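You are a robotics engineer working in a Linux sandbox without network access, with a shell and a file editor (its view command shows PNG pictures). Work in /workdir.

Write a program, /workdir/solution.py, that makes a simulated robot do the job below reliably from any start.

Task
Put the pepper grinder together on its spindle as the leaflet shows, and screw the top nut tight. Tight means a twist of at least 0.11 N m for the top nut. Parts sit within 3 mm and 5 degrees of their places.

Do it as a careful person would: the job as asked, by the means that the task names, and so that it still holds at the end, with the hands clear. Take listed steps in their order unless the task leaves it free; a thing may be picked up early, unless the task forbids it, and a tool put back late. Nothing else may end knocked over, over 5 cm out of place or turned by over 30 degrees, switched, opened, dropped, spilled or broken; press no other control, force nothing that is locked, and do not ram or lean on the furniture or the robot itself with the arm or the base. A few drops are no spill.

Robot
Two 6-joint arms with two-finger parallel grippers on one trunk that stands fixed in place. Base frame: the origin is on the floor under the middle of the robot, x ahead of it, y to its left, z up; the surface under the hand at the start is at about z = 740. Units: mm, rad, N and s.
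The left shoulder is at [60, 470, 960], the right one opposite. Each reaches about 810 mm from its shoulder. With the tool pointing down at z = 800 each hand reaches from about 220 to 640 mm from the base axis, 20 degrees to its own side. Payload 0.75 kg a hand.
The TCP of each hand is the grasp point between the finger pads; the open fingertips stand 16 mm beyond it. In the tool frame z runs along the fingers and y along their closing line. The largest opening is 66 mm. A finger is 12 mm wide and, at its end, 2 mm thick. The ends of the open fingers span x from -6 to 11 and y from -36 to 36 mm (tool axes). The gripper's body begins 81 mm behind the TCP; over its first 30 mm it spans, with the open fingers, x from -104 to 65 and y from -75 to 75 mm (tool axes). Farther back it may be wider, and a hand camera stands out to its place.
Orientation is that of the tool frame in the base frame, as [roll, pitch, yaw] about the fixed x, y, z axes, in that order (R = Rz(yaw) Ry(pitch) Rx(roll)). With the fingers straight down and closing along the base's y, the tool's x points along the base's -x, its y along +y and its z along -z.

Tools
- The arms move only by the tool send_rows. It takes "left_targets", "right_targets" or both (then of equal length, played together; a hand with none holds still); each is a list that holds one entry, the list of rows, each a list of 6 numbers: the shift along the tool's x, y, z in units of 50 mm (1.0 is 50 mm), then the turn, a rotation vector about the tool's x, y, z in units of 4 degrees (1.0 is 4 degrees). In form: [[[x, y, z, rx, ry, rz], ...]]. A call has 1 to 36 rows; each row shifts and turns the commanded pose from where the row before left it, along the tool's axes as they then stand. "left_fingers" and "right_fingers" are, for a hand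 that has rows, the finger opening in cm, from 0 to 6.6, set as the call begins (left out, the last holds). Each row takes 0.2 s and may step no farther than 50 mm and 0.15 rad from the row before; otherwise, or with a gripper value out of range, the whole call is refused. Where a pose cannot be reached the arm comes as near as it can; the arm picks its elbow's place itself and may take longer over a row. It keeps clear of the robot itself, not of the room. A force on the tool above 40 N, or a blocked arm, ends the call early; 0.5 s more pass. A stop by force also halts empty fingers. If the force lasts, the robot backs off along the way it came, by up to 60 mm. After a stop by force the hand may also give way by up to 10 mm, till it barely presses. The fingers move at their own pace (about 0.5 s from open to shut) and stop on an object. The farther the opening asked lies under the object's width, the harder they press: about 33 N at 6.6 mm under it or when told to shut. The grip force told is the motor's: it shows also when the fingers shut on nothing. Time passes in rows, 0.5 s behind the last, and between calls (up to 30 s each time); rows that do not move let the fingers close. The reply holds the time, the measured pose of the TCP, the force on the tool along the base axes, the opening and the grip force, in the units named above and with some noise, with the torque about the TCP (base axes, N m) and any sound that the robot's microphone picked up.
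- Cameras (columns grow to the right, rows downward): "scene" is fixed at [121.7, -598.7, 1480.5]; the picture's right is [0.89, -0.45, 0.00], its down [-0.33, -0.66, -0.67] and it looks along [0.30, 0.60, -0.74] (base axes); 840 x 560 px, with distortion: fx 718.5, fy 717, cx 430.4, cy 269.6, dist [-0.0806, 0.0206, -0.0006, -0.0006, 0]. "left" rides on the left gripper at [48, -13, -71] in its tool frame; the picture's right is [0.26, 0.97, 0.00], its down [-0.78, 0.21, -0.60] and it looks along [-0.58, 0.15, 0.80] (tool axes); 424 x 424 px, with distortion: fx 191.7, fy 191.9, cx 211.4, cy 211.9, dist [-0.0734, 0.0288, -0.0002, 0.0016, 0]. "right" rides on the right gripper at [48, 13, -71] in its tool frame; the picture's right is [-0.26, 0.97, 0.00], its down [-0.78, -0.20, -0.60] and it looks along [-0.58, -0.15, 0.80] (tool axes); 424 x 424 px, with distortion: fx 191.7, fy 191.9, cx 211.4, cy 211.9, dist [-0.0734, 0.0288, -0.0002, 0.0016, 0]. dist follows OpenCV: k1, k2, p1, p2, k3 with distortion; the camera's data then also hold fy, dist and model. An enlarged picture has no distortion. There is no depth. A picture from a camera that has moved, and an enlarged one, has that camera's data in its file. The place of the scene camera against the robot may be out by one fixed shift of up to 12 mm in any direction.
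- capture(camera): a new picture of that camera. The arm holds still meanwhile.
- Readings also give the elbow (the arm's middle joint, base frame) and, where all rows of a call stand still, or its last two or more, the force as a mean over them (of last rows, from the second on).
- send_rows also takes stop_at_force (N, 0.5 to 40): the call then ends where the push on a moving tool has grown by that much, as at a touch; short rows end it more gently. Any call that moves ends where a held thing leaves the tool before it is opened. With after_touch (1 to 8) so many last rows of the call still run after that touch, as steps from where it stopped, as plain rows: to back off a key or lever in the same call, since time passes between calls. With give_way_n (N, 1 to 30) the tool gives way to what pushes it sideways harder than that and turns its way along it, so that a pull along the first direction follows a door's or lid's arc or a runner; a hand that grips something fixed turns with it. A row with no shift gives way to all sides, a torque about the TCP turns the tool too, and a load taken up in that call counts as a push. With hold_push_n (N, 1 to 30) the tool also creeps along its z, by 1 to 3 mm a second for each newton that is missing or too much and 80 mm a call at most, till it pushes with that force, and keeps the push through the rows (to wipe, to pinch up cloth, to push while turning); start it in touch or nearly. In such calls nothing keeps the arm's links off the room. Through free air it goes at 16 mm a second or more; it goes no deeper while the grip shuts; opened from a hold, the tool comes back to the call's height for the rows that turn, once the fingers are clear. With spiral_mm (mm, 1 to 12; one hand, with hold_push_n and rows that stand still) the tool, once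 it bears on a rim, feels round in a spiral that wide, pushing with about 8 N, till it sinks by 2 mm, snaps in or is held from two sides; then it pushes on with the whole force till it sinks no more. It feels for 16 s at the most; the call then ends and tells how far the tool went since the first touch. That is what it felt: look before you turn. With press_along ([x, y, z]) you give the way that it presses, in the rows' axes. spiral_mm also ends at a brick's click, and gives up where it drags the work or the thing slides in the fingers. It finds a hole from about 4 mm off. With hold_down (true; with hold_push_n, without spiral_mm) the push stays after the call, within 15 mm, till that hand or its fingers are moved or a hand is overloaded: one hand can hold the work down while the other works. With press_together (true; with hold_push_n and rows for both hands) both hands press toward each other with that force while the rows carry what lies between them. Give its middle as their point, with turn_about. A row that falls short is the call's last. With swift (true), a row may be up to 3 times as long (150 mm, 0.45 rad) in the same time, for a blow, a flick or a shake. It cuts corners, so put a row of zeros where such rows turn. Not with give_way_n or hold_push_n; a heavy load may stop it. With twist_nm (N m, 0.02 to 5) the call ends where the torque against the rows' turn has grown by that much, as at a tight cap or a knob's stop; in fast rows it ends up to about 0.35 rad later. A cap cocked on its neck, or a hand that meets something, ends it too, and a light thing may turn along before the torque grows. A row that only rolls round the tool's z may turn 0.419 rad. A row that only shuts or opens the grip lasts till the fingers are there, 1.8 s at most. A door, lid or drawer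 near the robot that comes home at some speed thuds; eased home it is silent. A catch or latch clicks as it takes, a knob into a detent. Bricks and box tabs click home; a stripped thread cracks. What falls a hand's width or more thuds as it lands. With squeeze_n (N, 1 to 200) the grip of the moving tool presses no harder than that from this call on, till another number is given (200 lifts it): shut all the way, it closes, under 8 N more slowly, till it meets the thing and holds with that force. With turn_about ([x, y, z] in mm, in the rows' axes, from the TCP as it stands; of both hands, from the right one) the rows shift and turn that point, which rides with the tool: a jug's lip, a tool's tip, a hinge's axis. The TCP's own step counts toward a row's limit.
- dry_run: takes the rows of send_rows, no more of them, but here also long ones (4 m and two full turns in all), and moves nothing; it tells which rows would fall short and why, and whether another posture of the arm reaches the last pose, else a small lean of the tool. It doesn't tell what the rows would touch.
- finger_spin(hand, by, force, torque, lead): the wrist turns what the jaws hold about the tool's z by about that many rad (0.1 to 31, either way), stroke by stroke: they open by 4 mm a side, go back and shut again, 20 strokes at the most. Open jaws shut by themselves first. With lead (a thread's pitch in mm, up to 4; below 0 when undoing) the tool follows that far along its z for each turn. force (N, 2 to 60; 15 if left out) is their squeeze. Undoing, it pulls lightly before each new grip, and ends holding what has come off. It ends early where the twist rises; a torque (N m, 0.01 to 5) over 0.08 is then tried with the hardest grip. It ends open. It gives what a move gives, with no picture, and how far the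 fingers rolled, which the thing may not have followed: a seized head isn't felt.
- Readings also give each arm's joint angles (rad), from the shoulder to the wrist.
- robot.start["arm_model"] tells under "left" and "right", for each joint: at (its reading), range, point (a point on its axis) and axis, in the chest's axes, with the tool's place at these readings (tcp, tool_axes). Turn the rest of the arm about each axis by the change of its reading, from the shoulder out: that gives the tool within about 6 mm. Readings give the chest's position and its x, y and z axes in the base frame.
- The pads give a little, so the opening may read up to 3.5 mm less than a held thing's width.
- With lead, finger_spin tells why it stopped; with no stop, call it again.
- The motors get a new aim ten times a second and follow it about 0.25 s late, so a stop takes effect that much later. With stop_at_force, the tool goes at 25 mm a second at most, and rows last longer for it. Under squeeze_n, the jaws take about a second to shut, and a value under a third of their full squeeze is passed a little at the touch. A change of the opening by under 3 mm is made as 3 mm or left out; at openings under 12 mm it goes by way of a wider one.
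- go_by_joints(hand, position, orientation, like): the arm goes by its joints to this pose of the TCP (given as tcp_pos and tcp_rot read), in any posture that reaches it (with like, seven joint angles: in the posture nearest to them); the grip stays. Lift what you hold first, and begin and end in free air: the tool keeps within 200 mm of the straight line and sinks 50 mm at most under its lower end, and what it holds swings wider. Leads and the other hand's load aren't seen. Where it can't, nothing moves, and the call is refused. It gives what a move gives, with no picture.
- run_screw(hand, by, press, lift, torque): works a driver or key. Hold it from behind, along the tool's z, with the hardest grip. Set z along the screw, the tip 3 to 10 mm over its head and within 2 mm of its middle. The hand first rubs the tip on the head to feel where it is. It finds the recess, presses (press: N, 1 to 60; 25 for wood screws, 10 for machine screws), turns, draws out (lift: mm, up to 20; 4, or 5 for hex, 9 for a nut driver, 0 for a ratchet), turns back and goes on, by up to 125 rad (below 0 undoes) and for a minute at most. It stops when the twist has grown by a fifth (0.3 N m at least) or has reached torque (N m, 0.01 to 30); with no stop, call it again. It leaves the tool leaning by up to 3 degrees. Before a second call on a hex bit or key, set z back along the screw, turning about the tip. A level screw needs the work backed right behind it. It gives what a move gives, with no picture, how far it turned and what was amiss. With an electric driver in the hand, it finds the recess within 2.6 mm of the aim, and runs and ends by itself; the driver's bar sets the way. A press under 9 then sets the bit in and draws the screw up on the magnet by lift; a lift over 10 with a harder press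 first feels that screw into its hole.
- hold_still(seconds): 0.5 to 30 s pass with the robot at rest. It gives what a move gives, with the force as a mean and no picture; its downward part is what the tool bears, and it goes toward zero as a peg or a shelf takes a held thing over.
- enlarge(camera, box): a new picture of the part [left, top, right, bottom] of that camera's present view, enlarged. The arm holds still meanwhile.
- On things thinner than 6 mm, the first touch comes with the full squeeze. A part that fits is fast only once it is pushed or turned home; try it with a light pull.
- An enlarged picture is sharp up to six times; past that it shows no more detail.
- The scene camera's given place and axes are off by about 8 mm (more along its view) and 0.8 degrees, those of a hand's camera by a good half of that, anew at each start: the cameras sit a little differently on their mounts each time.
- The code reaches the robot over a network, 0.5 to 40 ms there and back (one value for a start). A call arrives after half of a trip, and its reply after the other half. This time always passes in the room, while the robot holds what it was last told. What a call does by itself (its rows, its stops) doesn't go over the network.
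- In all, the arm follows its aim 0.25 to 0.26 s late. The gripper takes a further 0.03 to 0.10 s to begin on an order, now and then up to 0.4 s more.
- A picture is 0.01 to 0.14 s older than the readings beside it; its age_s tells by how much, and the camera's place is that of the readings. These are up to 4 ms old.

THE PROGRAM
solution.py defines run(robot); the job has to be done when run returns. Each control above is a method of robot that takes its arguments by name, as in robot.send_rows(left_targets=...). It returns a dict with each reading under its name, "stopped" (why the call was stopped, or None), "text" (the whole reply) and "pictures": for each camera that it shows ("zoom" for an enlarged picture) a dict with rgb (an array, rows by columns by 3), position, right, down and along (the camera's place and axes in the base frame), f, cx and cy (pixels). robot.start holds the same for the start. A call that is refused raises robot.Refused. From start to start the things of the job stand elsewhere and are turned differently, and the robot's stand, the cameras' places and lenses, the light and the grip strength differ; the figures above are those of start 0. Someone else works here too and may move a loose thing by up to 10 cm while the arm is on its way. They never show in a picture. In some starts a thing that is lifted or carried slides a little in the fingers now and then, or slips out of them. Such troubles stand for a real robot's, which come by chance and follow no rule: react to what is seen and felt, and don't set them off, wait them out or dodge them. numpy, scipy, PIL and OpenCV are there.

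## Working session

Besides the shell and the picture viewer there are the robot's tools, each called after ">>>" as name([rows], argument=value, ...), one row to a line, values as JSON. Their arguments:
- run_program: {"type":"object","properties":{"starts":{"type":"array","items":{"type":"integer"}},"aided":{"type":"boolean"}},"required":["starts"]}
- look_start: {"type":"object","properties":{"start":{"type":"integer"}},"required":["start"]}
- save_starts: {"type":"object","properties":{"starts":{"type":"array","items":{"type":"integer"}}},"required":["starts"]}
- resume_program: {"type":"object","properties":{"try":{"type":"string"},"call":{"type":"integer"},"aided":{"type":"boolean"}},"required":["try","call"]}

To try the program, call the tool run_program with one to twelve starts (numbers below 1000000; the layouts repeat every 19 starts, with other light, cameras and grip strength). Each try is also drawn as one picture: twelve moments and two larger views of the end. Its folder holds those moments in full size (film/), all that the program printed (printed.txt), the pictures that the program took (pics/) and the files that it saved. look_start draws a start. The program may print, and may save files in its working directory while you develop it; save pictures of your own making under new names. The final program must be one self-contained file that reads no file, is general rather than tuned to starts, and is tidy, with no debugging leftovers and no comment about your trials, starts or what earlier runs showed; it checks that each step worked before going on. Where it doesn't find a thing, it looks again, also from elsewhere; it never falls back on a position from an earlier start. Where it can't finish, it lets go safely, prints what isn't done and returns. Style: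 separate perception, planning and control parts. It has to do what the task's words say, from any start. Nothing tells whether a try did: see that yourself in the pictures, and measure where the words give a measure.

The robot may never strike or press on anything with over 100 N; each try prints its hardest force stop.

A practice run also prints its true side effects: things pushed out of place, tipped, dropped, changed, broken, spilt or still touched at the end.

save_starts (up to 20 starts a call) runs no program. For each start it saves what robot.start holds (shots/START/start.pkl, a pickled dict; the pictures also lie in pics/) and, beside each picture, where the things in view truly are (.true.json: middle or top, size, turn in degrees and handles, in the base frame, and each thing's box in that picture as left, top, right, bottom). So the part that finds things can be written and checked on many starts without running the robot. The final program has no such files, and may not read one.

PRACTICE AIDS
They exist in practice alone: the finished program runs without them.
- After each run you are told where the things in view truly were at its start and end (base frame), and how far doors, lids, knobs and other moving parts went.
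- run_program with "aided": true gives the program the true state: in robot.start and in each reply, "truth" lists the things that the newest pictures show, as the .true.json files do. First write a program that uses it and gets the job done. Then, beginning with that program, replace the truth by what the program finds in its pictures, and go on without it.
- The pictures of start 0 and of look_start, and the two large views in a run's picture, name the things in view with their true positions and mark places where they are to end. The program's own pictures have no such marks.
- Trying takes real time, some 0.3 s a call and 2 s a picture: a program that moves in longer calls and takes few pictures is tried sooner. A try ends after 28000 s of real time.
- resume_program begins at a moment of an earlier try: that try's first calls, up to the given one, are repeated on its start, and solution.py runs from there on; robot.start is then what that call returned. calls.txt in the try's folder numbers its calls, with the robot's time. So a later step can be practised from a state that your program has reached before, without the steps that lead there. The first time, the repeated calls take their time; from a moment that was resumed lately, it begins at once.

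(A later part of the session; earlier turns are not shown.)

```bash
cd /workdir && for s in 2 6 8 10 12 13; do echo "=== $s"; grep -E "PRINT|STOPPED|SHORT|CAND|FOUND|RIGHTING|SETDOWN|RINGSHIFT|PICKED|SEAT|CPU|sound|heard|ENTER|LOWER|STROKE" runs/030_start$s/out.txt | cut -c1-200 | head -120; done | head -260
```

```text
=== 2
154 PICKED cone left tilt 30 yaw -70 grip at [ 2.12 -0.11 13.96] axis [-0.49 -0.01 -0.87] ([483.0, 40.0, 771.0], 1)
172   ENTER cone True
181   LOWER cone True 0.3
185 SEAT cone 0.73 [ 0.45 -0.16  1.7 ] ([341.0, 161.0, 768.0], 0) ([341.0, 161.0, 823.0], 0)
196 PICKED ring right tilt 35 yaw 110 grip at [ 1.75  0.48 12.5 ] axis [-0.57  0.   -0.82] ([478.0, -185.0, 773.0], 1)
197    STOPPED send_rows stopped in row 9 (right hand): the held thing left the tool; the commanded pose is now the measured one
197 PRINT Setback: the right hand was stopped on its way
197 PRINT Setback: the ring burr slipped out of the fingers
201   CAND ring 0.49 [446. -83. 758.] lean 90 head 104; ([453.0, -75.0, 758.0], 90)
202 SEAT ring 0.31 [-0.41 -2.61 -5.01] ([453.0, -75.0, 758.0], 90) ([341.0, 161.0, 823.0], 0)
206   CAND ring 0.49 [452. -82. 758.] lean 90 head 106; ([453.0, -75.0, 758.0], 90)
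208 SEAT ring 0.21 [ 0.16 -5.92  0.64] ([453.0, -75.0, 758.0], 90) ([341.0, 161.0, 823.0], 0)
213   CAND ring 0.50 [453. -82. 758.] lean 90 head 104; ([453.0, -75.0, 758.0], 90)
214 SEAT ring 0.29 [ 1.72 -5.82 -2.99] ([453.0, -75.0, 758.0], 90) ([341.0, 161.0, 823.0], 0)
219   CAND ring 0.70 [452. -81. 758.] lean 90 head 104; 0.54 [ 457. -403.  758.] lean 90 head 23; ([453.0, -75.0, 758.0], 90)
219 FOUND ring [ -0.25   0.97   0.   454.36 -88.51 758.33] ([453.0, -75.0, 758.0], 90)
219 RIGHTING ring right tilt 48 yaw 104 at [455. -90. 769.] 0.2
228 PICKED ring right tilt 48 yaw 104 grip at [ 1.57  0.47 13.5 ] axis [ 0.67  0.   -0.74] ([454.0, -75.0, 782.0], 90)
228 SETDOWN ring right tilt -42 yaw 170 at [441. -73. 758.] lean 0
242 PRINT Setback: the ring burr is not where it was
247   CAND ring 0.79 [465.  24. 748.] lean 0 head -0; 0.55 [ 516. -416.  758.] lean 90 head 17; 0.54 [ 531. -465.  758.] lean 90 head 17; 0.51 [ 547. -516.  758.] lean 90 head 17; ([463.0, 30.0, 748.0
247 FOUND ring [  0.    -0.     1.   464.96  23.87 740.  ] ([463.0, 30.0, 748.0], 0)
258 PICKED ring left tilt 35 yaw -80 grip at [ 2.2  -0.11 12.  ] axis [-0.57 -0.01 -0.82] ([462.0, 31.0, 771.0], 1)
276   ENTER ring True
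285   LOWER ring False 8.7
289 SEAT ring 0.77 [1.95 0.64 1.02] ([342.0, 162.0, 767.0], 0) ([341.0, 161.0, 823.0], 0)
301 PICKED bush left tilt 30 yaw -80 grip at [-0.14 -0.1   9.7 ] axis [-0.5  -0.01 -0.87] ([461.0, 177.0, 780.0], 1)
319   ENTER bush True
320   LOWER bush False 116.8
324 SEAT bush 0.70 [0.35 0.76 2.02] ([341.0, 161.0, 789.0], 0) ([341.0, 161.0, 823.0], 0)
333 PICKED barrel left tilt 20 yaw -50 grip at [ 0.96 -0.24  2.47] axis [-0.34 -0.   -0.94] ([441.0, 417.0, 815.0], 1)
334    STOPPED send_rows stopped in row 5 (left hand): the held thing left the tool; the commanded pose is now the measured one
334 PRINT Setback: the left hand was stopped on its way
334 PRINT Setback: the barrel slipped out of the fingers
338   CAND barrel 0.53 [447. 475. 767.] lean 91 head 98; ([436.0, 479.0, 766.0], 90)
338 SEAT barrel 0.00 [ 0. -0. -0.] ([436.0, 479.0, 766.0], 90) ([341.0, 161.0, 823.0], 0)
342   CAND barrel 0.65 [447. 474. 767.] lean 91 head 97; ([436.0, 479.0, 766.0], 90)
342 FOUND barrel [ -0.12   0.99  -0.02 452.71 426.78 767.61] ([436.0, 479.0, 766.0], 90)
342 RIGHTING barrel left tilt -42 yaw 97 at [443. 512. 767.] 0.0
353 PICKED barrel left tilt 42 yaw 97 grip at [ 3.97 -0.55  1.91] axis [-0.74 -0.01 -0.67] ([438.0, 480.0, 797.0], 90)
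353 SETDOWN barrel left tilt 48 yaw -90 at [451. 427. 826.] lean 0
375 PICKED barrel left tilt 20 yaw -50 grip at [ 2.99 -0.16  1.72] axis [-0.34 -0.01 -0.94] ([435.0, 433.0, 815.0], 1)
379   RINGSHIFT [ 1.13  0.88 -0.  ]
384   RINGSHIFT [ 1.06  0.84 -0.  ]
397   ENTER barrel True
405   LOWER barrel True 0.0
412   LOWER barrel True -0.3
413   LOWER barrel True 0.1
417 SEAT barrel 0.73 [0.2  0.23 1.15] ([341.0, 161.0, 801.0], 0) ([341.0, 161.0, 823.0], 0)
427 PICKED guide right tilt 35 yaw 110 grip at [ 1.97  0.52 13.29] axis [-0.57 -0.   -0.82] ([389.0, -185.0, 776.0], 1)
462   ENTER guide True
464   LOWER guide False 50.1
468 SEAT guide 0.79 [ 0.52 -0.49 -0.43] ([341.0, 161.0, 849.0], 0) ([341.0, 161.0, 823.0], 0)
482 PICKED head left tilt 20 yaw -70 grip at [ 1.73 -0.09  9.32] axis [-0.33 -0.01 -0.94] ([493.0, 320.0, 783.0], 1)
501   ENTER head True
504   LOWER head True 0.1
508 SEAT head 0.70 [0.07 0.15 1.91] ([341.0, 161.0, 873.0], 0) ([341.0, 161.0, 823.0], 0)
520 PICKED collar right tilt 35 yaw 20 grip at [-0.43  0.62 17.05] axis [-0.57 -0.   -0.82] ([536.0, -28.0, 766.0], 1)
547   ENTER collar True
550   LOWER collar True 1.3
554 SEAT collar 0.75 [ 0.58 -0.11 -0.23] ([342.0, 161.0, 893.0], 0) ([341.0, 161.0, 823.0], 0)
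569 PRINT Setback: the top nut does not sit well in the fingers
569 SETDOWN nut left tilt 20 yaw 20 at [385.  36. 760.] lean 0
592 PICKED nut left tilt 0 yaw -50 grip at [ 0.8  -0.13 12.1 ] axis [-0.    0.01 -1.  ] ([387.0, 47.0, 772.0], 1)
610   ENTER nut True
612   STROKE (6.0, True) False
616 SEAT nut 0.74 [0.39 0.55 7.14] ([341.0, 161.0, 912.0], 0) ([341.0, 161.0, 823.0], 0)
639   STROKE (np.float64(4.921605726189682), np.True_) False
654   STROKE (np.float64(4.034797341084641), False) False
668   STROKE (np.float64(3.3108652339644777), np.False_) False
680   STROKE (np.float64(2.2253611167832332), np.False_) False
707   STROKE (np.float64(1.4771014973396177), np.False_) False
736   STROKE (np.float64(0.6555589326450217), np.False_) False
764   STROKE (np.float64(-0.16973582309583435), np.False_) True
775 PRINT The grinder is together and its top nut is tight.
775 CPU 69.442720223 MB 368
=== 6
149 PICKED foot right tilt 20 yaw 50 grip at [2.36 0.5  0.12] axis [-0.31  0.   -0.95] ([404.0, -129.0, 841.0], 1)
149 SETDOWN foot right tilt 18 yaw 60 at [320.  47. 866.] lean 0
171 PICKED cone right tilt 30 yaw 60 grip at [ 2.09  0.51 12.9 ] axis [-0.5  -0.   -0.87] ([478.0, 36.0, 770.0], 1)
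190   ENTER cone False
216   ENTER cone True
217   LOWER cone False 126.0
218     heard: thud
221 SEAT cone 0.77 [ 0.13 -0.5   1.38] ([317.0, 45.0, 768.0], 0) ([316.0, 46.0, 823.0], 0)
237 PICKED ring right tilt 35 yaw 100 grip at [ 2.92  0.46 13.23] axis [-0.57 -0.   -0.82] ([425.0, -204.0, 777.0], 1)
258   ENTER ring True
268   LOWER ring False 9.0
272 SEAT ring 0.73 [-0.79  1.22  1.1 ] ([316.0, 46.0, 767.0], 0) ([316.0, 46.0, 823.0], 0)
284 PICKED bush right tilt 30 yaw 90 grip at [1.76 0.45 9.45] axis [-0.5   0.   -0.87] ([389.0, 0.0, 777.0], 1)
309   ENTER bush False
333   ENTER bush True
342   LOWER bush True -1.0
346 SEAT bush 0.68 [-1.06 -2.23  1.86] ([316.0, 44.0, 789.0], 0) ([316.0, 44.0, 823.0], 0)
356 PICKED barrel left tilt 20 yaw -40 grip at [ 1.13 -0.09  2.47] axis [-0.33 -0.   -0.94] ([422.0, 130.0, 809.0], 1)
360   RINGSHIFT [-0.34  0.47 -0.  ]
365   RINGSHIFT [-0.35  0.47 -0.  ]
374   ENTER barrel True
382   LOWER barrel True 0.3
392   LOWER barrel True -0.1
393   LOWER barrel True -1.0
397 SEAT barrel 0.73 [ 0.48 -0.2   0.48] ([317.0, 44.0, 801.0], 0) ([316.0, 44.0, 823.0], 0)
408 PICKED guide right tilt 20 yaw 120 grip at [ 1.48  0.46 13.75] axis [-0.34 -0.   -0.94] ([308.0, -181.0, 777.0], 1)
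437   ENTER guide True
438   LOWER guide False 51.5
442 SEAT guide 0.77 [-0.16  0.05  1.19] ([316.0, 45.0, 849.0], 0) ([316.0, 44.0, 823.0], 0)
457 PICKED head left tilt 20 yaw 30 grip at [ 2.06 -0.09 10.9 ] axis [-0.34 -0.   -0.94] ([383.0, 267.0, 787.0], 1)
476   ENTER head True
479   LOWER head False 13.7
483 SEAT head 0.67 [-0.59  0.    0.87] ([316.0, 45.0, 873.0], 0) ([316.0, 44.0, 823.0], 0)
495 PICKED collar right tilt 20 yaw 70 grip at [ 1.82  0.42 14.56] axis [-0.33  0.   -0.94] ([477.0, -113.0, 770.0], 0)
520   ENTER collar True
523   LOWER collar True -0.8
527 SEAT collar 0.75 [ 0.13 -0.55  1.06] ([316.0, 44.0, 893.0], 0) ([316.0, 44.0, 823.0], 0)
542 PRINT Setback: the top nut does not sit well in the fingers
542 SETDOWN nut left tilt 30 yaw -110 at [342. 136. 761.] lean 0
569 PICKED nut left tilt 0 yaw 40 grip at [ 0.97 -0.04 13.58] axis [-0. -0. -1.] ([335.0, 135.0, 775.0], 2)
590   ENTER nut True
593   STROKE (6.0, True) False
597 SEAT nut 0.76 [0.65 0.24 6.13] ([317.0, 45.0, 912.0], 0) ([317.0, 45.0, 823.0], 0)
628   STROKE (np.float64(4.708606583874143), False) False
640   STROKE (np.float64(3.987820459782938), False) False
655   STROKE (np.float64(3.165890276838013), np.False_) False
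667   STROKE (np.float64(2.5558831508926687), np.False_) False
698   STROKE (np.float64(1.414905506205173), np.False_) False
726   STROKE (np.float64(0.7185504061519623), np.False_) False
754   STROKE (np.float64(0.006541086996094236), np.False_) False
770    STOPPED send_rows stopped in row 2 (left hand): the held thing left the tool; the commanded pose is now the measured one
770   STROKE (np.float64(-0.7409418562872361), np.False_) False
782   STROKE (np.float64(-1.3194174470077087), np.False_) True
793 PRINT The grinder is together and its top nut is tight.
793 CPU 47.77080458 MB 353
=== 8
163 PICKED foot right tilt 20 yaw 40 grip at [ 1.38  0.18 -0.55] axis [-0.34  0.   -0.94] ([475.0, -55.0, 837.0], 2)
163 SETDOWN foot right tilt 20 yaw 50 at [ 379. -118.  865.] lean 0
184    STOPPED send_rows stopped in row 6 (left hand): the held thing left the tool; the commanded pose is now the measured one
185 PRINT Setback: the cone burr slipped out of the fingers
190   CAND cone 0.89 [578. 191. 749.] lean 0 head 0; ([581.0, 187.0, 749.0], 0)
190 FOUND cone [  0.     0.     1.   577.73 191.19 740.  ] ([581.0, 187.0, 749.0], 0)
205 PICKED cone left tilt 30 yaw 10 grip at [ 2.62 -0.15 14.33] axis [-0.49  0.   -0.87] ([576.0, 190.0, 768.0], 1)
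235   ENTER cone True
236   LOWER cone False 129.0
240 SEAT cone 0.76 [0.52 1.53 0.37] ([380.0, -120.0, 768.0], 0) ([380.0, -120.0, 823.0], 0)
251 PICKED ring left tilt 35 yaw -90 grip at [ 2.54 -0.1  12.1 ] axis [-0.57  0.   -0.82] ([391.0, -33.0, 768.0], 2)
275   ENTER ring True
285   LOWER ring True -2.3
289 SEAT ring 0.80 [-0.36  1.06 -0.19] ([378.0, -119.0, 767.0], 0) ([380.0, -120.0, 823.0], 0)
292 PRINT Setback: the spindle bush is not where it was
298   CAND bush 0.71 [433. 163. 752.] lean 0 head -0; 0.52 [304.  77. 748.] lean 90 head -169; 0.51 [294. 127. 748.] lean 90 head -169; 0.47 [301.  93. 748.] lean 90 head -169; ([435.0, 160.0, 752.0],
298 FOUND bush [  0.    -0.     1.   433.   163.49 740.  ] ([435.0, 160.0, 752.0], 0)
312 PICKED bush left tilt 35 yaw 10 grip at [ 2.97 -0.09 11.18] axis [-0.57  0.   -0.82] ([433.0, 162.0, 779.0], 1)
340   ENTER bush True
348   LOWER bush True -1.5
352 SEAT bush 0.72 [-0.34  2.23  0.59] ([379.0, -118.0, 789.0], 0) ([379.0, -118.0, 823.0], 0)
361 PICKED barrel left tilt 35 yaw -80 grip at [ 2.25 -0.09  2.52] axis [-0.56 -0.   -0.83] ([485.0, 96.0, 806.0], 2)
365   RINGSHIFT [-0.65 -0.48 -0.  ]
370   RINGSHIFT [-0.54  0.29 -0.  ]
380   ENTER barrel True
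390   LOWER barrel True -1.2
407   LOWER barrel False 7.0
417   LOWER barrel False 7.7
430   LOWER barrel False 8.6
447   LOWER barrel False 8.8
462   LOWER barrel False 8.9
466   LOWER barrel False 20.2
473 SEAT barrel 0.33 [ -2.93  -1.03 149.96] ([370.0, -108.0, 801.0], 0) ([371.0, -108.0, 823.0], 0)
473 PRINT Setback: the barrel hangs over its seat
477 PRINT Setback: the barrel is not where it was
481   CAND barrel ([370.0, -108.0, 801.0], 0)
484 SEAT barrel 0.46 [-8.85  8.24 -1.06] ([370.0, -108.0, 801.0], 0) ([371.0, -108.0, 823.0], 0)
488   CAND barrel ([370.0, -108.0, 801.0], 0)
490 SEAT barrel 0.37 [-9.38  4.03 -0.65] ([370.0, -108.0, 801.0], 0) ([371.0, -108.0, 823.0], 0)
493   CAND barrel ([370.0, -108.0, 801.0], 0)
496 SEAT barrel 0.36 [-7.79  6.88  1.96] ([370.0, -108.0, 801.0], 0) ([371.0, -108.0, 823.0], 0)
500   CAND barrel ([370.0, -108.0, 801.0], 0)
502 SEAT barrel 0.36 [-5.33  6.08 -4.99] ([370.0, -108.0, 801.0], 0) ([371.0, -108.0, 823.0], 0)
505   CAND barrel ([370.0, -108.0, 801.0], 0)
505 SEAT barrel 0.00 [ 0. -0. -0.] ([370.0, -108.0, 801.0], 0) ([371.0, -108.0, 823.0], 0)
508   CAND barrel ([370.0, -108.0, 801.0], 0)
509 SEAT barrel 0.68 [-6.69 11.93  0.88] ([370.0, -108.0, 801.0], 0) ([371.0, -108.0, 823.0], 0)
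509 FOUND barrel [0. 0. 1. 0. 0. 0.] ([370.0, -108.0, 801.0], 0)
525 PICKED guide left tilt 35 yaw -30 grip at [ 1.69 -0.24 14.78] axis [-0.56 -0.   -0.83] ([578.0, 31.0, 765.0], 1)
530 PRINT Setback: the spindle's tip is not seen
535   CAND foot 0.73 [ 367. -106.  750.] lean 0 head 0; ([371.0, -108.0, 823.0], 0)
535 FOUND foot [   0.      0.      1.    367.44 -106.27  740.  ] ([371.0, -108.0, 823.0], 0)
536 SETDOWN guide left tilt 34 yaw -20 at [471.  -1. 765.] lean 0
566 PICKED guide right tilt 20 yaw 70 grip at [ 0.84  0.2  12.31] axis [-0.34  0.   -0.94] ([478.0, -9.0, 774.0], 1)
591   ENTER guide True
592   LOWER guide False 51.3
596 SEAT guide 0.79 [ 0.85 -0.61  0.98] ([371.0, -109.0, 849.0], 0) ([371.0, -108.0, 823.0], 0)
608 PICKED head left tilt 30 yaw -80 grip at [ 1.84 -0.19  9.57] axis [-0.49 -0.   -0.87] ([486.0, 227.0, 783.0], 1)
631   ENTER head True
633   LOWER head False 35.2
637 SEAT head 0.71 [0.12 0.04 0.19] ([371.0, -109.0, 873.0], 0) ([371.0, -108.0, 823.0], 0)
647 PICKED collar right tilt 20 yaw -20 grip at [ 1.2   0.3  15.57] axis [-0.34 -0.   -0.94] ([483.0, -240.0, 770.0], 1)
667   ENTER collar True
669   LOWER collar False 3.6
673 SEAT collar 0.75 [0.41 0.28 0.56] ([372.0, -108.0, 893.0], 0) ([371.0, -108.0, 823.0], 0)
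682 PICKED nut right tilt 0 yaw -30 grip at [ 0.54  0.25 13.31] axis [ 0.   -0.01 -1.  ] ([449.0, -131.0, 771.0], 2)
703   ENTER nut True
706   STROKE (6.0, True) False
710 SEAT nut 0.71 [-0.25  0.34  5.95] ([371.0, -107.0, 912.0], 0) ([371.0, -107.0, 823.0], 0)
737   STROKE (np.float64(4.8860347750835444), np.True_) False
749   STROKE (np.float64(2.9876354266278895), False) False
764   STROKE (np.float64(2.5659971270563346), np.False_) False
778   STROKE (np.float64(1.981801464294449), np.False_) False
808   STROKE (np.float64(1.3155432863277383), np.False_) False
835   STROKE (np.float64(0.8480406250369015), np.False_) False
862   STROKE (np.float64(-0.053965118012115454), np.False_) True
873 PRINT The grinder is together and its top nut is tight.
873 CPU 76.053907989 MB 369
=== 10
148 PICKED foot left tilt 20 yaw -60 grip at [ 2.37 -0.18 -0.85] axis [-0.32 -0.   -0.95] ([373.0, 142.0, 843.0], 1)
148 SETDOWN foot left tilt 19 yaw -60 at [379. -26. 865.] lean 0
175 PICKED cone left tilt 30 yaw -90 grip at [ 1.94 -0.07 14.89] axis [-0.5  -0.01 -0.87] ([409.0, 32.0, 774.0], 1)
193   ENTER cone True
202   LOWER cone True 0.9
206 SEAT cone 0.73 [-0.04  0.55  0.17] ([377.0, -31.0, 768.0], 0) ([377.0, -32.0, 823.0], 0)
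210 PRINT Setback: the ring burr is not where it was
214   CAND ring 0.87 [ 307. -293.  748.] lean 0 head 0; ([302.0, -296.0, 748.0], 0)
214 FOUND ring [   0.      0.      1.    306.89 -293.14  740.  ] ([302.0, -296.0, 748.0], 0)
223 PICKED ring right tilt 35 yaw 120 grip at [ 2.69  0.43 13.35] axis [-0.58  0.01 -0.82] ([303.0, -297.0, 782.0], 0)
245   ENTER ring True
255   LOWER ring True -3.3
259 SEAT ring 0.80 [-0.76 -1.88 -0.7 ] ([376.0, -33.0, 767.0], 0) ([377.0, -32.0, 823.0], 0)
271 PICKED bush left tilt 30 yaw -80 grip at [ 2.51 -0.06  9.46] axis [-0.5   0.   -0.86] ([476.0, 46.0, 775.0], 1)
290   ENTER bush True
291   LOWER bush False 115.1
295 SEAT bush 0.68 [0.35 0.97 0.87] ([377.0, -32.0, 789.0], 0) ([377.0, -32.0, 823.0], 0)
306 PICKED barrel left tilt 20 yaw -70 grip at [ 1.24 -0.22  2.64] axis [-0.34 -0.   -0.94] ([442.0, 276.0, 814.0], 2)
310   RINGSHIFT [-0.82 -1.62 -0.  ]
315   RINGSHIFT [-0.89 -1.63 -0.  ]
325   ENTER barrel True
334   LOWER barrel True 0.9
341   LOWER barrel True -0.7
342   LOWER barrel True -1.2
346 SEAT barrel 0.64 [ 0.12  0.73 -0.14] ([377.0, -31.0, 801.0], 0) ([377.0, -32.0, 823.0], 0)
358 PICKED guide right tilt 20 yaw -20 grip at [ 0.81  0.37 13.76] axis [-0.35  0.   -0.94] ([424.0, -221.0, 775.0], 2)
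384   ENTER guide True
385   LOWER guide False 49.6
389 SEAT guide 0.82 [ 0.07 -0.16 -0.72] ([377.0, -31.0, 849.0], 0) ([377.0, -31.0, 823.0], 0)
398 PICKED head right tilt 20 yaw 40 grip at [ 2.76  0.44 10.27] axis [-0.33  0.   -0.94] ([473.0, -106.0, 780.0], 1)
422   ENTER head True
425   LOWER head True 0.4
429 SEAT head 0.66 [-0.37  0.15 -0.17] ([376.0, -31.0, 873.0], 0) ([377.0, -31.0, 823.0], 0)
439 PICKED collar right tilt 20 yaw 90 grip at [ 1.21  0.3  17.05] axis [-0.34 -0.   -0.94] ([389.0, -127.0, 770.0], 1)
462   ENTER collar True
467   LOWER collar True 2.2
471 SEAT collar 0.77 [ 0.38  0.73 -0.62] ([376.0, -31.0, 893.0], 0) ([377.0, -31.0, 823.0], 0)
487 PICKED nut right tilt 0 yaw -160 grip at [-0.34  0.38 14.13] axis [-0.  0. -1.] ([325.0, -81.0, 774.0], 1)
512   ENTER nut True
516   STROKE (6.0, True) False
520 SEAT nut 0.69 [ 0.27 -0.12  5.2 ] ([377.0, -31.0, 912.0], 0) ([377.0, -31.0, 823.0], 0)
549   STROKE (np.float64(4.803587123883176), np.True_) False
566   STROKE (np.float64(3.8323184717457934), False) False
585   STROKE (np.float64(3.066050989110522), np.False_) False
600   STROKE (np.float64(2.2078307816340157), np.False_) False
629   STROKE (np.float64(1.4267462159419892), np.False_) False
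658   STROKE (np.float64(0.635385561554699), np.False_) False
```

```bash
cd /workdir && for s in 12 13; do echo "=== $s"; grep -E "PRINT|STOPPED|SHORT|CAND|FOUND|RIGHTING|SETDOWN|RINGSHIFT|PICKED|SEAT|CPU|sound|heard|ENTER|LOWER|STROKE" runs/030_start$s/out.txt | cut -c1-170 ; done | grep -vE "ENTER .* True|SEAT .* 0\.[67]"
```

```text
=== 12
117 PICKED cone right tilt 30 yaw 120 grip at [ 0.18  0.61 15.52] axis [-0.5   0.01 -0.86] ([264.0, -336.0, 784.0], 1)
143   LOWER cone False 129.5
161 PICKED ring left tilt 20 yaw 40 grip at [ 1.6  -0.42 12.61] axis [-0.34 -0.   -0.94] ([304.0, 30.0, 772.0], 2)
186   LOWER ring True 0.4
200 PICKED bush right tilt 30 yaw 120 grip at [ 1.38  0.5  11.11] axis [-0.49 -0.   -0.87] ([287.0, -44.0, 779.0], 1)
233   LOWER bush True 1.2
248 PICKED barrel left tilt 20 yaw 10 grip at [ 1.43 -0.53  2.77] axis [-0.34  0.   -0.94] ([288.0, 232.0, 817.0], 2)
252   RINGSHIFT [-0.34 -0.7  -0.  ]
257   RINGSHIFT [-0.4  -0.74 -0.  ]
274   LOWER barrel True -0.2
281   LOWER barrel True 0.2
282   LOWER barrel True -0.2
296 PICKED guide right tilt 30 yaw -40 grip at [ 2.12  0.51 13.09] axis [-0.5   0.   -0.86] ([415.0, -293.0, 778.0], 1)
333   LOWER guide True 1.5
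337 SEAT guide 0.83 [-0.09  0.47  3.05] ([310.0, 104.0, 849.0], 0) ([310.0, 104.0, 823.0], 0)
351 PICKED head left tilt 20 yaw -30 grip at [ 1.84 -0.5   9.37] axis [-0.35  0.   -0.94] ([400.0, -14.0, 775.0], 1)
372   LOWER head False 36.3
386 PICKED collar right tilt 20 yaw -20 grip at [ 1.17  0.55 16.12] axis [-0.36 -0.01 -0.93] ([384.0, -176.0, 771.0], 1)
413   LOWER collar True 0.7
429 PICKED nut right tilt 0 yaw 50 grip at [-0.03  0.61 13.68] axis [-0.   -0.01 -1.  ] ([304.0, -168.0, 778.0], 1)
429 SETDOWN nut right tilt 0 yaw -10 at [269. -30. 762.] lean 0
452 PRINT Setback: the top nut does not sit well in the fingers
452 SETDOWN nut left tilt -0 yaw -20 at [268. -29. 760.] lean 0
475 PRINT Setback: the fingers did not get hold of the top nut
480   CAND nut 0.59 [270. -30. 750.] lean 0 head 0; ([276.0, -24.0, 750.0], 0)
482 SEAT nut 0.16 [-0.96  1.44 -1.13] ([276.0, -24.0, 750.0], 0) ([310.0, 104.0, 823.0], 0)
486   CAND nut 0.63 [270. -30. 750.] lean 0 head 0; ([276.0, -24.0, 750.0], 0)
486 FOUND nut [  0.     0.     1.   269.93 -29.63 740.  ] ([276.0, -24.0, 750.0], 0)
495 PICKED nut left tilt 0 yaw 10 grip at [ 0.16 -0.56 13.77] axis [ 0.01  0.01 -1.  ] ([273.0, -18.0, 770.0], 1)
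518   STROKE (6.0, True) False
548   STROKE (np.float64(4.894899992927094), np.True_) False
562   STROKE (np.float64(4.211814322035025), False) False
575   STROKE (np.float64(3.3760322609365403), np.False_) False
587   STROKE (np.float64(2.704465386962852), np.False_) False
600   STROKE (np.float64(1.721931494621117), np.False_) False
631   STROKE (np.float64(0.7752811744655901), np.False_) False
660   STROKE (np.float64(0.08063971823207794), np.False_) True
671 PRINT The grinder is together and its top nut is tight.
671 CPU 46.317728521 MB 358
=== 13
147 PICKED foot right tilt 0 yaw 30 grip at [ 4.53  0.48 13.02] axis [ 0.02  0.   -1.  ] ([337.0, -312.0, 839.0], 1)
147 SETDOWN foot right tilt -1 yaw -30 at [369. -47. 878.] lean 0
148    STOPPED send_rows stopped in row 19 (right hand): the held thing left the tool; the commanded pose is now the measured one
148 PRINT Setback: the right hand was stopped on its way
148 PRINT Setback: the foot slipped out of the fingers
152   CAND foot 0.83 [367. -47. 750.] lean 0 head 0; ([365.0, -46.0, 823.0], 0)
152 FOUND foot [  0.     0.     1.   367.36 -46.99 740.  ] ([365.0, -46.0, 823.0], 0)
164 PICKED cone right tilt 30 yaw 80 grip at [ 2.84  0.37 14.54] axis [-0.5  -0.   -0.87] ([482.0, -130.0, 774.0], 1)
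192   LOWER cone True 0.1
206 PICKED ring right tilt 35 yaw 80 grip at [ 1.75  0.34 13.18] axis [-0.57  0.   -0.82] ([496.0, -285.0, 778.0], 1)
239   LOWER ring True -0.3
253 PICKED bush left tilt 30 yaw -0 grip at [ 2.34 -0.1  11.08] axis [-0.51 -0.01 -0.86] ([363.0, 77.0, 780.0], 1)
280   LOWER bush True 1.3
296 PICKED barrel right tilt 20 yaw 90 grip at [1.61 0.23 2.29] axis [-0.35  0.02 -0.94] ([340.0, -144.0, 814.0], 1)
300   RINGSHIFT [-0.13 -0.71 -0.  ]
305   RINGSHIFT [-0.17 -0.65 -0.  ]
325   LOWER barrel True 0.8
332   LOWER barrel True 0.6
333   LOWER barrel True 0.1
349 PICKED guide right tilt 20 yaw 40 grip at [ 2.24  0.37 13.29] axis [-0.35 -0.   -0.94] ([500.0, -57.0, 771.0], 1)
375   LOWER guide False 4.7
392 PICKED head left tilt 20 yaw -10 grip at [ 1.82 -0.19 10.11] axis [-0.32  0.   -0.95] ([467.0, 128.0, 778.0], 1)
418   LOWER head True -0.7
435 PICKED collar right tilt 20 yaw -10 grip at [ 1.01  0.38 15.17] axis [-0.34  0.   -0.94] ([530.0, -233.0, 768.0], 1)
435 PRINT Setback: the right hand has no clear way
435 SETDOWN collar right tilt 20 yaw -40 at [ 534. -228.  760.] lean 0
455 PICKED collar right tilt 20 yaw -40 grip at [-1.63  0.39 17.64] axis [-0.35 -0.   -0.94] ([536.0, -234.0, 769.0], 1)
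475   LOWER collar True -0.8
494 PICKED nut right tilt 0 yaw 30 grip at [ 0.26  0.37 14.19] axis [-0.  0. -1.] ([463.0, -220.0, 775.0], 1)
520   STROKE (6.0, True) False
547   STROKE (np.float64(4.87445234035124), np.True_) False
560   STROKE (np.float64(4.080756144145425), False) False
575   STROKE (np.float64(3.2065455497337325), np.False_) False
587   STROKE (np.float64(2.383211200770006), np.False_) False
619   STROKE (np.float64(1.3062435296595822), np.False_) False
649   STROKE (np.float64(0.7287631708243225), np.False_) False
676   STROKE (np.float64(-0.19773647630370306), np.False_) True
687 PRINT The grinder is together and its top nut is tight.
687 CPU 46.499897439 MB 345
```

```bash
cd /workdir && awk '$1>=361 && $1<=477' runs/030_start8/out.txt | cut -c1-190
```

```text
361     locate measure_hold barrel 0.77 [481.45 101.47 806.93] d [ 0.21 -1.06 -0.45] tilt 0.9
361     hold [ 2.25 -0.09  2.52] [-34.34  -0.24]
361 PICKED barrel left tilt 35 yaw -80 grip at [ 2.25 -0.09  2.52] axis [-0.56 -0.   -0.83] ([485.0, 96.0, 806.0], 2)
362       l go rows 22 [ 339.35 -134.15 1010.83] miss [-2.36  2.09 -3.66] [ 1.2 -0.6 -0.2] F [-10.  23.  -8.] op 49.6
364     locate measure_hold barrel 0.75 [ 339.06 -133.33  972.72] d [-0.02 -0.06 -0.03] tilt 0.1
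364     hold [ 2.21 -0.16  2.58] [-34.38  -0.28]
365     locate sight_tip base 0.32 [ 376.02 -114.5   749.75] d [-0.41  2.31  0.25] tilt 0.0
365       true ('foot', 379, -118, 823, -148, 0) ('nut', 454, -126, 750, -88, 0)
365     locate sight_tip ring 0.65 [ 375.37 -114.97  766.89] d [-0.65 -0.48 -0.36] tilt 0.0
365   RINGSHIFT [-0.65 -0.48 -0.  ]
366     locate sight_tip tip 0.79 [ 374.12 -114.72  907.87] d [-1.9  -0.22  0.62] tilt 0.4
367       l go rows 6 [402.06 -80.34 994.84] miss [  0.68  -0.53 -19.37] [ 2.2  0.4 -0.1] F [ 16. -24.   4.] op 49.6
369     locate measure_hold barrel 0.77 [401.18 -78.55 956.96] d [0.02 0.05 0.02] tilt 0.0
369     hold [ 2.25 -0.1   2.53] [-34.34  -0.25]
370     locate sight_tip base 0.53 [ 376.82 -114.87  749.56] d [ 0.8  -0.37 -0.19] tilt 0.1
370       true ('foot', 379, -118, 823, -148, 0) ('nut', 454, -126, 750, -88, 0)
370     locate sight_tip ring 0.83 [ 376.27 -114.58  766.88] d [-0.56  0.29 -0.18] tilt 0.1
370   RINGSHIFT [-0.54  0.29 -0.  ]
371     locate sight_tip tip 0.86 [ 375.59 -114.59  907.9 ] d [-1.24  0.28  0.83] tilt 0.4
371   TIP [ 375.55 -115.47  906.35] ([379.0, -118.0, 823.0], 0)
372       l enter rows 6 [ 373.9  -117.13  983.05] miss [ -1.96  -1.35 -18.65] [ 2.  0. -0.] F [ 14. -28.   3.] op 49.6
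373       l settle rows 5 [ 377.78 -114.98  990.25] miss [ 1.91  0.81 -3.45] [ 0.4  0.  -0.3] F [ 16. -30.   4.] op 49.6
374       l settle rows 5 [ 376.8  -114.59  994.64] miss [0.93 1.19 0.93] [-0.1  0.2  0.5] F [ 16. -28.   4.] op 49.6
376     locate measure_hold barrel 0.75 [ 376.11 -114.67  956.93] d [-0.02 -0.04 -0.02] tilt 0.0
376     hold [ 2.23 -0.15  2.57] [-34.37  -0.28]
377       l enter rows 2 [ 376.67 -115.4   992.33] miss [0.78 0.32 1.6 ] [-0.1  0.2  0.4] F [ 15. -27.   5.] op 49.6
378       l enter rows 2 [ 376.72 -114.82  988.54] miss [ 0.83  0.9  -0.18] [-0.   0.3  0.4] F [ 16. -29.   4.] op 49.6
379       l enter rows 2 [ 376.4  -114.13  988.14] miss [0.51 1.59 1.41] [-0.   0.3  0.4] F [  6. -10.  -2.] op 49.6
380       l enter rows 2 [ 376.34 -113.86  984.94] miss [0.45 1.87 0.22] [0.  0.2 0.3] F [ 16. -29.   4.] op 49.6
380   ENTER barrel True
381       l lower rows 4 [ 376.82 -114.1   971.16] miss [1.47 1.33 1.31] [-0.2 -0.2  0.4] F [  9. -17.   0.] op 49.6
382       l lower rows 4 [ 376.69 -115.23  959.41] miss [1.34 0.2  3.78] [-0.5 -0.3  0.1] F [ 12. -20.   1.] op 49.6
383       l lower rows 4 [ 375.43 -114.92  946.76] miss [0.09 0.51 3.85] [-0.3 -0.3  0.1] F [ 12. -20.   1.] op 49.6
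384       l lower rows 4 [ 375.74 -115.08  942.15] miss [ 0.39  0.35 11.93] [-0.5 -0.4  0.2] F [-1.  3.  2.] op 49.6
385       l lower rows 4 [ 376.97 -117.7   933.71] miss [ 1.63 -2.27 11.34] [-0.9 -0.6  0.1] F [ 1. -1.  4.] op 49.6
386       l lower rows 4 [ 375.61 -116.83  919.12] miss [ 0.26 -1.41  4.96] [-0.5 -0.1  0.1] F [ 2. -3.  5.] op 49.6
387       l lower rows 4 [ 374.56 -116.05  903.82] miss [-0.78 -0.62  1.68] [-0.5  0.1 -0. ] F [ 1. -2.  4.] op 49.6
388       l lower rows 4 [ 375.02 -115.19  889.06] miss [-0.32  0.24  0.92] [ 0.1  0.2 -0.2] F [ 1. -2.  5.] op 49.6
389       l lower rows 4 [ 376.41 -114.94  874.88] miss [1.07 0.49 1.19] [-0.1  0.1  0.2] F [ 1. -3.  4.] op 49.6
390       l lower rows 1 [ 376.31 -114.75  871.13] miss [ 0.97  0.68 -1.25] [0.  0.1 0.4] F [0. 1. 4.] op 49.6
390   LOWER barrel True -1.2
392     locate measure_hold barrel 0.76 [ 375.7  -114.59  833.09] d [-0.    0.01  0.02] tilt 0.0
392     hold [ 2.24 -0.13  2.54] [-34.34  -0.26]
393     locate pass_ring base 0.68 [ 376.85 -114.34  749.12] d [ 1.3   1.13 -0.38] tilt 0.2
393       true ('foot', 379, -118, 823, -148, 0) ('nut', 454, -126, 750, -88, 0)
394       l settle rows 5 [ 376.91 -113.31  863.16] miss [ 0.17  1.04 -0.2 ] [ 0.2 -0.2  0.2] F [-1.  2.  3.] op 49.6
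395       l settle rows 5 [ 375.27 -113.98  860.32] miss [-1.47  0.38 -3.04] [ 0.4  0.2 -0.2] F [-5.  9.  3.] op 49.6
396       l settle rows 5 [ 377.65 -114.42  862.69] miss [ 0.91 -0.06 -0.67] [-0.   0.1  0.1] F [ 0. -0.  4.] op 49.6
397       l settle rows 5 [ 378.58 -115.32  863.8 ] miss [ 1.85 -0.97  0.44] [-0.1  0.   0.3] F [-2.  4.  3.] op 49.6
398       l settle rows 5 [ 377.12 -114.02  859.6 ] miss [ 0.38  0.33 -3.76] [ 0.2  0.1 -0.1] F [ 4. -7.  2.] op 49.6
399       l settle rows 5 [ 377.63 -114.13  860.02] miss [ 0.9   0.22 -3.34] [ 0.2 -0.1 -0.1] F [  6. -11.   2.] op 49.6
400       l settle rows 5 [ 376.31 -114.4   860.96] miss [-0.43 -0.05 -2.4 ] [ 0.3 -0.1  0.1] F [ 5. -9.  0.] op 49.6
401       l settle rows 5 [ 376.   -114.12  860.18] miss [-0.74  0.24 -3.18] [ 0.1  0.3 -0.1] F [  9. -16.   0.] op 49.6
402       l lower rows 2 [ 377.7  -115.45  859.94] miss [ 0.96 -1.1   7.58] [-0.6 -0.4 -0.2] F [  6. -10.   5.] op 49.6
403       l lower rows 1 [ 377.95 -116.5   859.81] miss [ 1.21 -2.15  7.45] [-0.8 -0.8 -0.5] F [ 3. -7.  5.] op 49.6
404       l lower rows 1 [ 378.01 -116.4   859.68] miss [ 1.27 -2.05  7.32] [-0.8 -0.8  0.1] F [-2.  3.  5.] op 49.6
405       l lower rows 1 [ 377.88 -116.28  859.64] miss [ 1.14 -1.93  7.28] [-0.7 -0.7 -0.3] F [ 2. -3.  6.] op 49.6
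406       l lower rows 1 [ 377.95 -115.56  859.4 ] miss [ 1.21 -1.2   7.04] [-0.7 -0.3 -0.3] F [-1.  1.  9.] op 49.6
407       l lower rows 1 [ 378.05 -115.55  859.39] miss [ 1.31 -1.2   7.03] [-0.6 -0.5  0.3] F [-5. 10. 12.] op 49.6
407   LOWER barrel False 7.0
408       l pass_ring rows 5 [ 372.4  -107.93  858.52] miss [ -4.34   6.42 -26.84] [2.5 2.  0.6] F [-7. 12. -2.] op 49.6
410     locate measure_hold barrel 0.73 [ 369.81 -105.4   821.03] d [-0.45  0.64  0.25] tilt 1.7
410     hold [ 1.94 -0.13  2.51] [-36.03  -0.12]
410     locate pass_ring base 0.00 [ 377.69 -115.88  749.5 ] d [ 0.82 -1.56 -0.  ] tilt 0.0
410       true ('foot', 372, -109, 823, -148, 0) ('nut', 454, -126, 750, -88, 0)
411       l settle rows 5 [ 372.52 -107.79  843.08] miss [ -3.47   5.29 -20.09] [2.1 1.7 0.5] F [  5. -11.   2.] op 49.6
412       l settle rows 5 [ 375.58 -112.47  861.92] miss [-0.41  0.61 -1.25] [0.2 0.2 0.1] F [  6. -11.  -0.] op 49.6
413       l settle rows 5 [ 376.07 -112.5   861.93] miss [ 0.07  0.58 -1.24] [ 0.1 -0.1  0.1] F [  6. -11.  -0.] op 49.6
414       l lower rows 3 [ 376.98 -113.99  860.89] miss [ 0.99 -0.91  8.72] [-0.4 -0.3  0.2] F [-2.  3.  4.] op 49.6
415       l lower rows 2 [ 377.   -114.14  860.16] miss [ 1.01 -1.06  7.98] [-0.7 -0.6 -0.1] F [-4.  6.  6.] op 49.6
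416       l lower rows 1 [ 377.33 -114.47  859.91] miss [ 1.34 -1.39  7.74] [-0.8 -0.6 -0.4] F [ 3. -6.  9.] op 49.6
417       l lower rows 1 [ 377.25 -114.57  859.82] miss [ 1.26 -1.49  7.65] [-0.8 -0.7 -0.3] F [-3.  6. 10.] op 49.6
417   LOWER barrel False 7.7
418       l pass_ring rows 5 [ 374.26 -108.79  861.67] miss [ -1.73   4.29 -23.5 ] [1.9 1.3 0.4] F [-3.  4. -6.] op 49.6
420     locate measure_hold barrel 0.74 [ 372.63 -106.88  823.97] d [-0.26  0.39  0.12] tilt 1.0
420     hold [ 1.79 -0.12  2.51] [-37.02  -0.04]
421     locate pass_ring base 0.09 [ 380.9  -119.18  747.87] d [ 4.03 -4.87 -1.63] tilt 0.0
421       true ('foot', 372, -109, 823, -148, 0) ('nut', 454, -126, 750, -88, 0)
422       l settle rows 5 [ 377.47 -113.68  859.79] miss [ 0.42  1.26 -3.29] [0.4 0.5 0.4] F [ 2. -2.  5.] op 49.6
423       l settle rows 5 [ 376.76 -114.62  859.8 ] miss [-0.29  0.31 -3.28] [ 0.4 -0.2 -0.1] F [ 2. -4.  4.] op 49.6
424       l settle rows 5 [ 376.23 -115.22  860.75] miss [-0.82 -0.29 -2.33] [ 0.2  0.  -0.2] F [ 3. -6.  3.] op 49.6
425       l settle rows 5 [ 376.35 -115.51  862.75] miss [-0.7  -0.58 -0.33] [ 0.1  0.  -0.2] F [-3.  6.  3.] op 49.6
426       l settle rows 5 [ 376.26 -115.29  862.55] miss [-0.79 -0.36 -0.53] [0.1 0.4 0.1] F [-2.  1.  4.] op 49.6
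427       l settle rows 5 [ 376.31 -115.03  860.84] miss [-0.74 -0.1  -2.24] [ 0.1  0.2 -0. ] F [ 4. -8.  2.] op 49.6
428       l settle rows 5 [ 376.92 -115.54  862.64] miss [-0.13 -0.61 -0.44] [-0.1  0.   0.1] F [ 3. -6.  2.] op 49.6
429       l lower rows 3 [ 377.72 -116.91  861.05] miss [ 0.67 -1.98  8.97] [-1.  -0.5 -0.2] F [ 2. -4.  8.] op 49.6
430       l lower rows 2 [ 378.25 -117.14  860.69] miss [ 1.2  -2.21  8.61] [-1.2 -0.6  0.3] F [ 0. -2. 10.] op 49.3
430   LOWER barrel False 8.6
431       l pass_ring rows 5 [ 374.25 -110.03  859.26] miss [ -2.8    4.91 -25.82] [2.2 0.9 0. ] F [-2.  2. -6.] op 49.3
433     locate measure_hold barrel 0.57 [ 372.32 -107.4   821.77] d [-1.22  1.55  0.27] tilt 1.6
434     locate measure_hold barrel 0.71 [ 372.83 -107.79  821.91] d [0.04 0.18 0.15] tilt 0.1
435     locate measure_hold barrel 0.71 [ 372.83 -107.78  821.91] d [ 0.28 -0.44  0.36] tilt 1.1
435     locate measure_hold barrel 0.54 [ 372.15 -107.36  821.7 ] d [-0.82  1.04  4.32] tilt 1.0
435     hold [ 1.33 -0.12  2.47] [-39.89   0.02]
436     locate pass_ring base 0.09 [ 379.5  -116.27  748.01] d [ 2.64 -1.96 -1.49] tilt 0.0
436       true ('foot', 372, -110, 823, -148, 0) ('nut', 454, -126, 750, -88, 0)
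437       l settle rows 5 [ 376.69 -112.5   859.48] miss [-0.75  0.31 -3.27] [0.2 0.1 0. ] F [ 2. -4.  4.] op 49.3
438       l settle rows 5 [ 377.55 -111.86  860.4 ] miss [ 0.11  0.95 -2.35] [0.4 0.2 0.2] F [ 3. -5.  2.] op 49.3
439       l settle rows 5 [ 377.74 -112.22  860.53] miss [ 0.3   0.6  -2.21] [ 0.1  0.2 -0. ] F [ 4. -7.  2.] op 49.3
440       l settle rows 5 [ 378.46 -111.23  860.67] miss [ 1.02  1.59 -2.08] [ 0.2 -0.1 -0. ] F [ 4. -8.  1.] op 49.3
441       l settle rows 5 [ 378.25 -111.6   862.5 ] miss [ 0.81  1.21 -0.25] [ 0.2 -0.2  0.1] F [ 2. -5.  2.] op 49.3
442       l settle rows 5 [ 377.77 -113.63  864.82] miss [ 0.33 -0.81  2.07] [-0.3  0.2  0.2] F [-3.  6.  4.] op 49.3
443       l settle rows 5 [ 378.09 -113.33  864.24] miss [ 0.65 -0.52  1.49] [-0.2 -0.1  0. ] F [ 2. -2.  4.] op 49.3
444       l settle rows 5 [ 377.6  -112.73  862.47] miss [ 0.16  0.08 -0.28] [-0.  -0.1  0.1] F [ 2. -3.  3.] op 49.3
445       l lower rows 3 [ 378.53 -114.98  860.69] miss [ 1.09 -2.17  8.94] [-0.8 -0.6 -0.1] F [-3.  5.  8.] op 49.3
446       l lower rows 2 [ 378.78 -115.52  860.46] miss [ 1.34 -2.71  8.72] [-1.  -0.7 -0.2] F [-4.  7.  9.] op 49.3
447       l lower rows 2 [ 379.15 -115.41  860.51] miss [ 1.71 -2.6   8.77] [-1.  -0.7  0.2] F [-2.  4. 11.] op 49.3
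447   LOWER barrel False 8.8
448       l pass_ring rows 5 [ 373.27 -107.56  856.52] miss [ -4.17   5.25 -28.22] [2.3 1.6 0.1] F [-3.  4. -4.] op 49.3
450     locate measure_hold barrel 0.59 [ 371.3  -105.08  819.57] d [-0.93  1.43  0.26] tilt 1.3
451     locate measure_hold barrel 0.61 [ 371.2  -105.25  819.58] d [-0.15 -0.48  1.1 ] tilt 1.6
451     locate measure_hold barrel 0.44 [ 371.34 -105.46  818.65] d [-0.65  0.93  3.84] tilt 0.8
451     locate measure_hold barrel 0.40 [ 372.77 -106.75  813.17] d [ 0.59 -0.18 -0.44] tilt 0.6
451     hold [ 1.93 -0.2   1.75] [-41.21   0.08]
451     locate pass_ring base 0.00 [ 381.11 -117.27  749.5 ] d [ 4.24 -2.95  0.  ] tilt 0.0
451       true ('foot', 372, -110, 823, -148, 0) ('nut', 454, -126, 750, -88, 0)
452       l settle rows 5 [ 376.78 -112.81  857.85] miss [ 1.27  2.11 -4.74] [0.7 0.7 0.3] F [0. 0. 6.] op 49.3
453       l settle rows 5 [ 375.74 -113.53  856.27] miss [ 0.23  1.39 -6.32] [0.2 0.  0.4] F [  7. -12.   2.] op 49.3
454       l settle rows 5 [ 372.2  -113.15  855.43] miss [-3.31  1.78 -7.16] [ 0.8  0.3 -0.7] F [ 3. -7.  1.] op 49.3
455       l settle rows 5 [ 373.52 -113.79  857.93] miss [-1.98  1.14 -4.65] [ 0.4  0.2 -0.2] F [-1.  2.  0.] op 49.3
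456       l settle rows 5 [ 373.85 -114.89  861.61] miss [-1.66  0.04 -0.98] [ 0.2  0.1 -0.2] F [  5. -10.   0.] op 49.3
457       l settle rows 5 [ 374.45 -115.1   862.41] miss [-1.05 -0.17 -0.18] [-0.   0.1  0.1] F [-1.  3.  0.] op 49.3
458       l settle rows 5 [ 376.52 -115.84  864.68] miss [ 1.01 -0.91  2.09] [-0.2 -0.2 -0.1] F [ 3. -4.  0.] op 49.3
459       l settle rows 5 [ 375.86 -114.79  861.48] miss [ 0.35  0.14 -1.1 ] [-0.3 -0.3 -0. ] F [  5. -10.   0.] op 49.3
460       l lower rows 3 [ 376.79 -114.92  860.92] miss [1.28 0.01 9.33] [-0.6 -0.3  0.6] F [-6. 11.  5.] op 49.3
461       l lower rows 2 [ 377.25 -115.77  860.63] miss [ 1.74 -0.84  9.04] [-0.8 -0.3  0.1] F [-5.  9.  8.] op 49.3
462       l lower rows 2 [ 378.07 -116.79  860.44] miss [ 2.56 -1.86  8.85] [-1.1 -0.3  0.4] F [-7. 14. 10.] op 49.3
462   LOWER barrel False 8.9
463       l pass_ring rows 5 [ 372.56 -111.67  858.28] miss [ -2.95   3.26 -26.31] [ 2.3  0.9 -0.3] F [-2.  3. -6.] op 49.3
464       l lower rows 4 [ 376.37 -117.57  863.25] miss [-0.81 -3.09  9.43] [-0.4 -0.3 -0.3] F [ 2. -5.  2.] op 49.3
465       l lower rows 4 [ 378.48 -118.94  860.54] miss [ 1.3  -4.46 16.07] [-1.8 -0.8 -0.1] F [ 2. -6.  9.] op 49.3
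466       l lower rows 3 [ 379.38 -120.17  860.74] miss [ 2.2  -5.69 20.15] [-2. -1. -0.] F [-7. 10. 13.] op 49.3
466   LOWER barrel False 20.2
467       l let_go rows 2 [ 378.3  -114.16  839.55] miss [ 1.11  0.32 -1.04] [0.3 0.1 0.3] F [ 2. -2.  3.] op 66.0
468       l let_go rows 8 [ 375.7  -111.45  926.74] miss [ -1.48   3.03 -30.26] [2.4 1.2 0.1] F [ 2. -1. -8.] op 66.0
470     locate locate_threaded barrel 0.16 [ 375.94 -110.18  800.09] d [-0.93  4.13 -1.41] tilt 0.1
470     locate locate_threaded barrel 0.16 [ 375.49 -108.68  800.33] d [-0.45  1.5   0.23] tilt 0.1
471     locate locate_threaded barrel 0.33 [ 373.08 -113.47  951.42] d [-0.78  2.33  0.89] tilt 1.3
472     locate locate_threaded barrel 0.26 [ 377.65 -115.08  890.31] d [0.12 0.   0.7 ] tilt 0.4
473     locate locate_threaded barrel 0.23 [ 376.86 -112.37  864.  ] d [-0.37  1.42  1.17] tilt 0.3
473 SEAT barrel 0.33 [ -2.93  -1.03 149.96] ([370.0, -108.0, 801.0], 0) ([371.0, -108.0, 823.0], 0)
473 PRINT Setback: the barrel hangs over its seat
473 SNAP barrel
474       l go rows 22 [ 279.47  449.91 1051.35] miss [-0.53 -0.09  1.35] [-0.3 -0.5 -0.1] F [ 4. -0.  5.] op 66.0
475       r go rows 13 [ 373.08 -116.37 1036.21] miss [-1.41 -1.67 -1.26] [-0.3  0.7  0.3] F [-7. -6. -2.] op 66.0
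477     locate look_at barrel 0.14 [ 372.84 -112.95  953.55] d [-0.24  0.51  2.13] tilt 0.2
477 PRINT Setback: the barrel is not where it was
477 SNAP barrel
```

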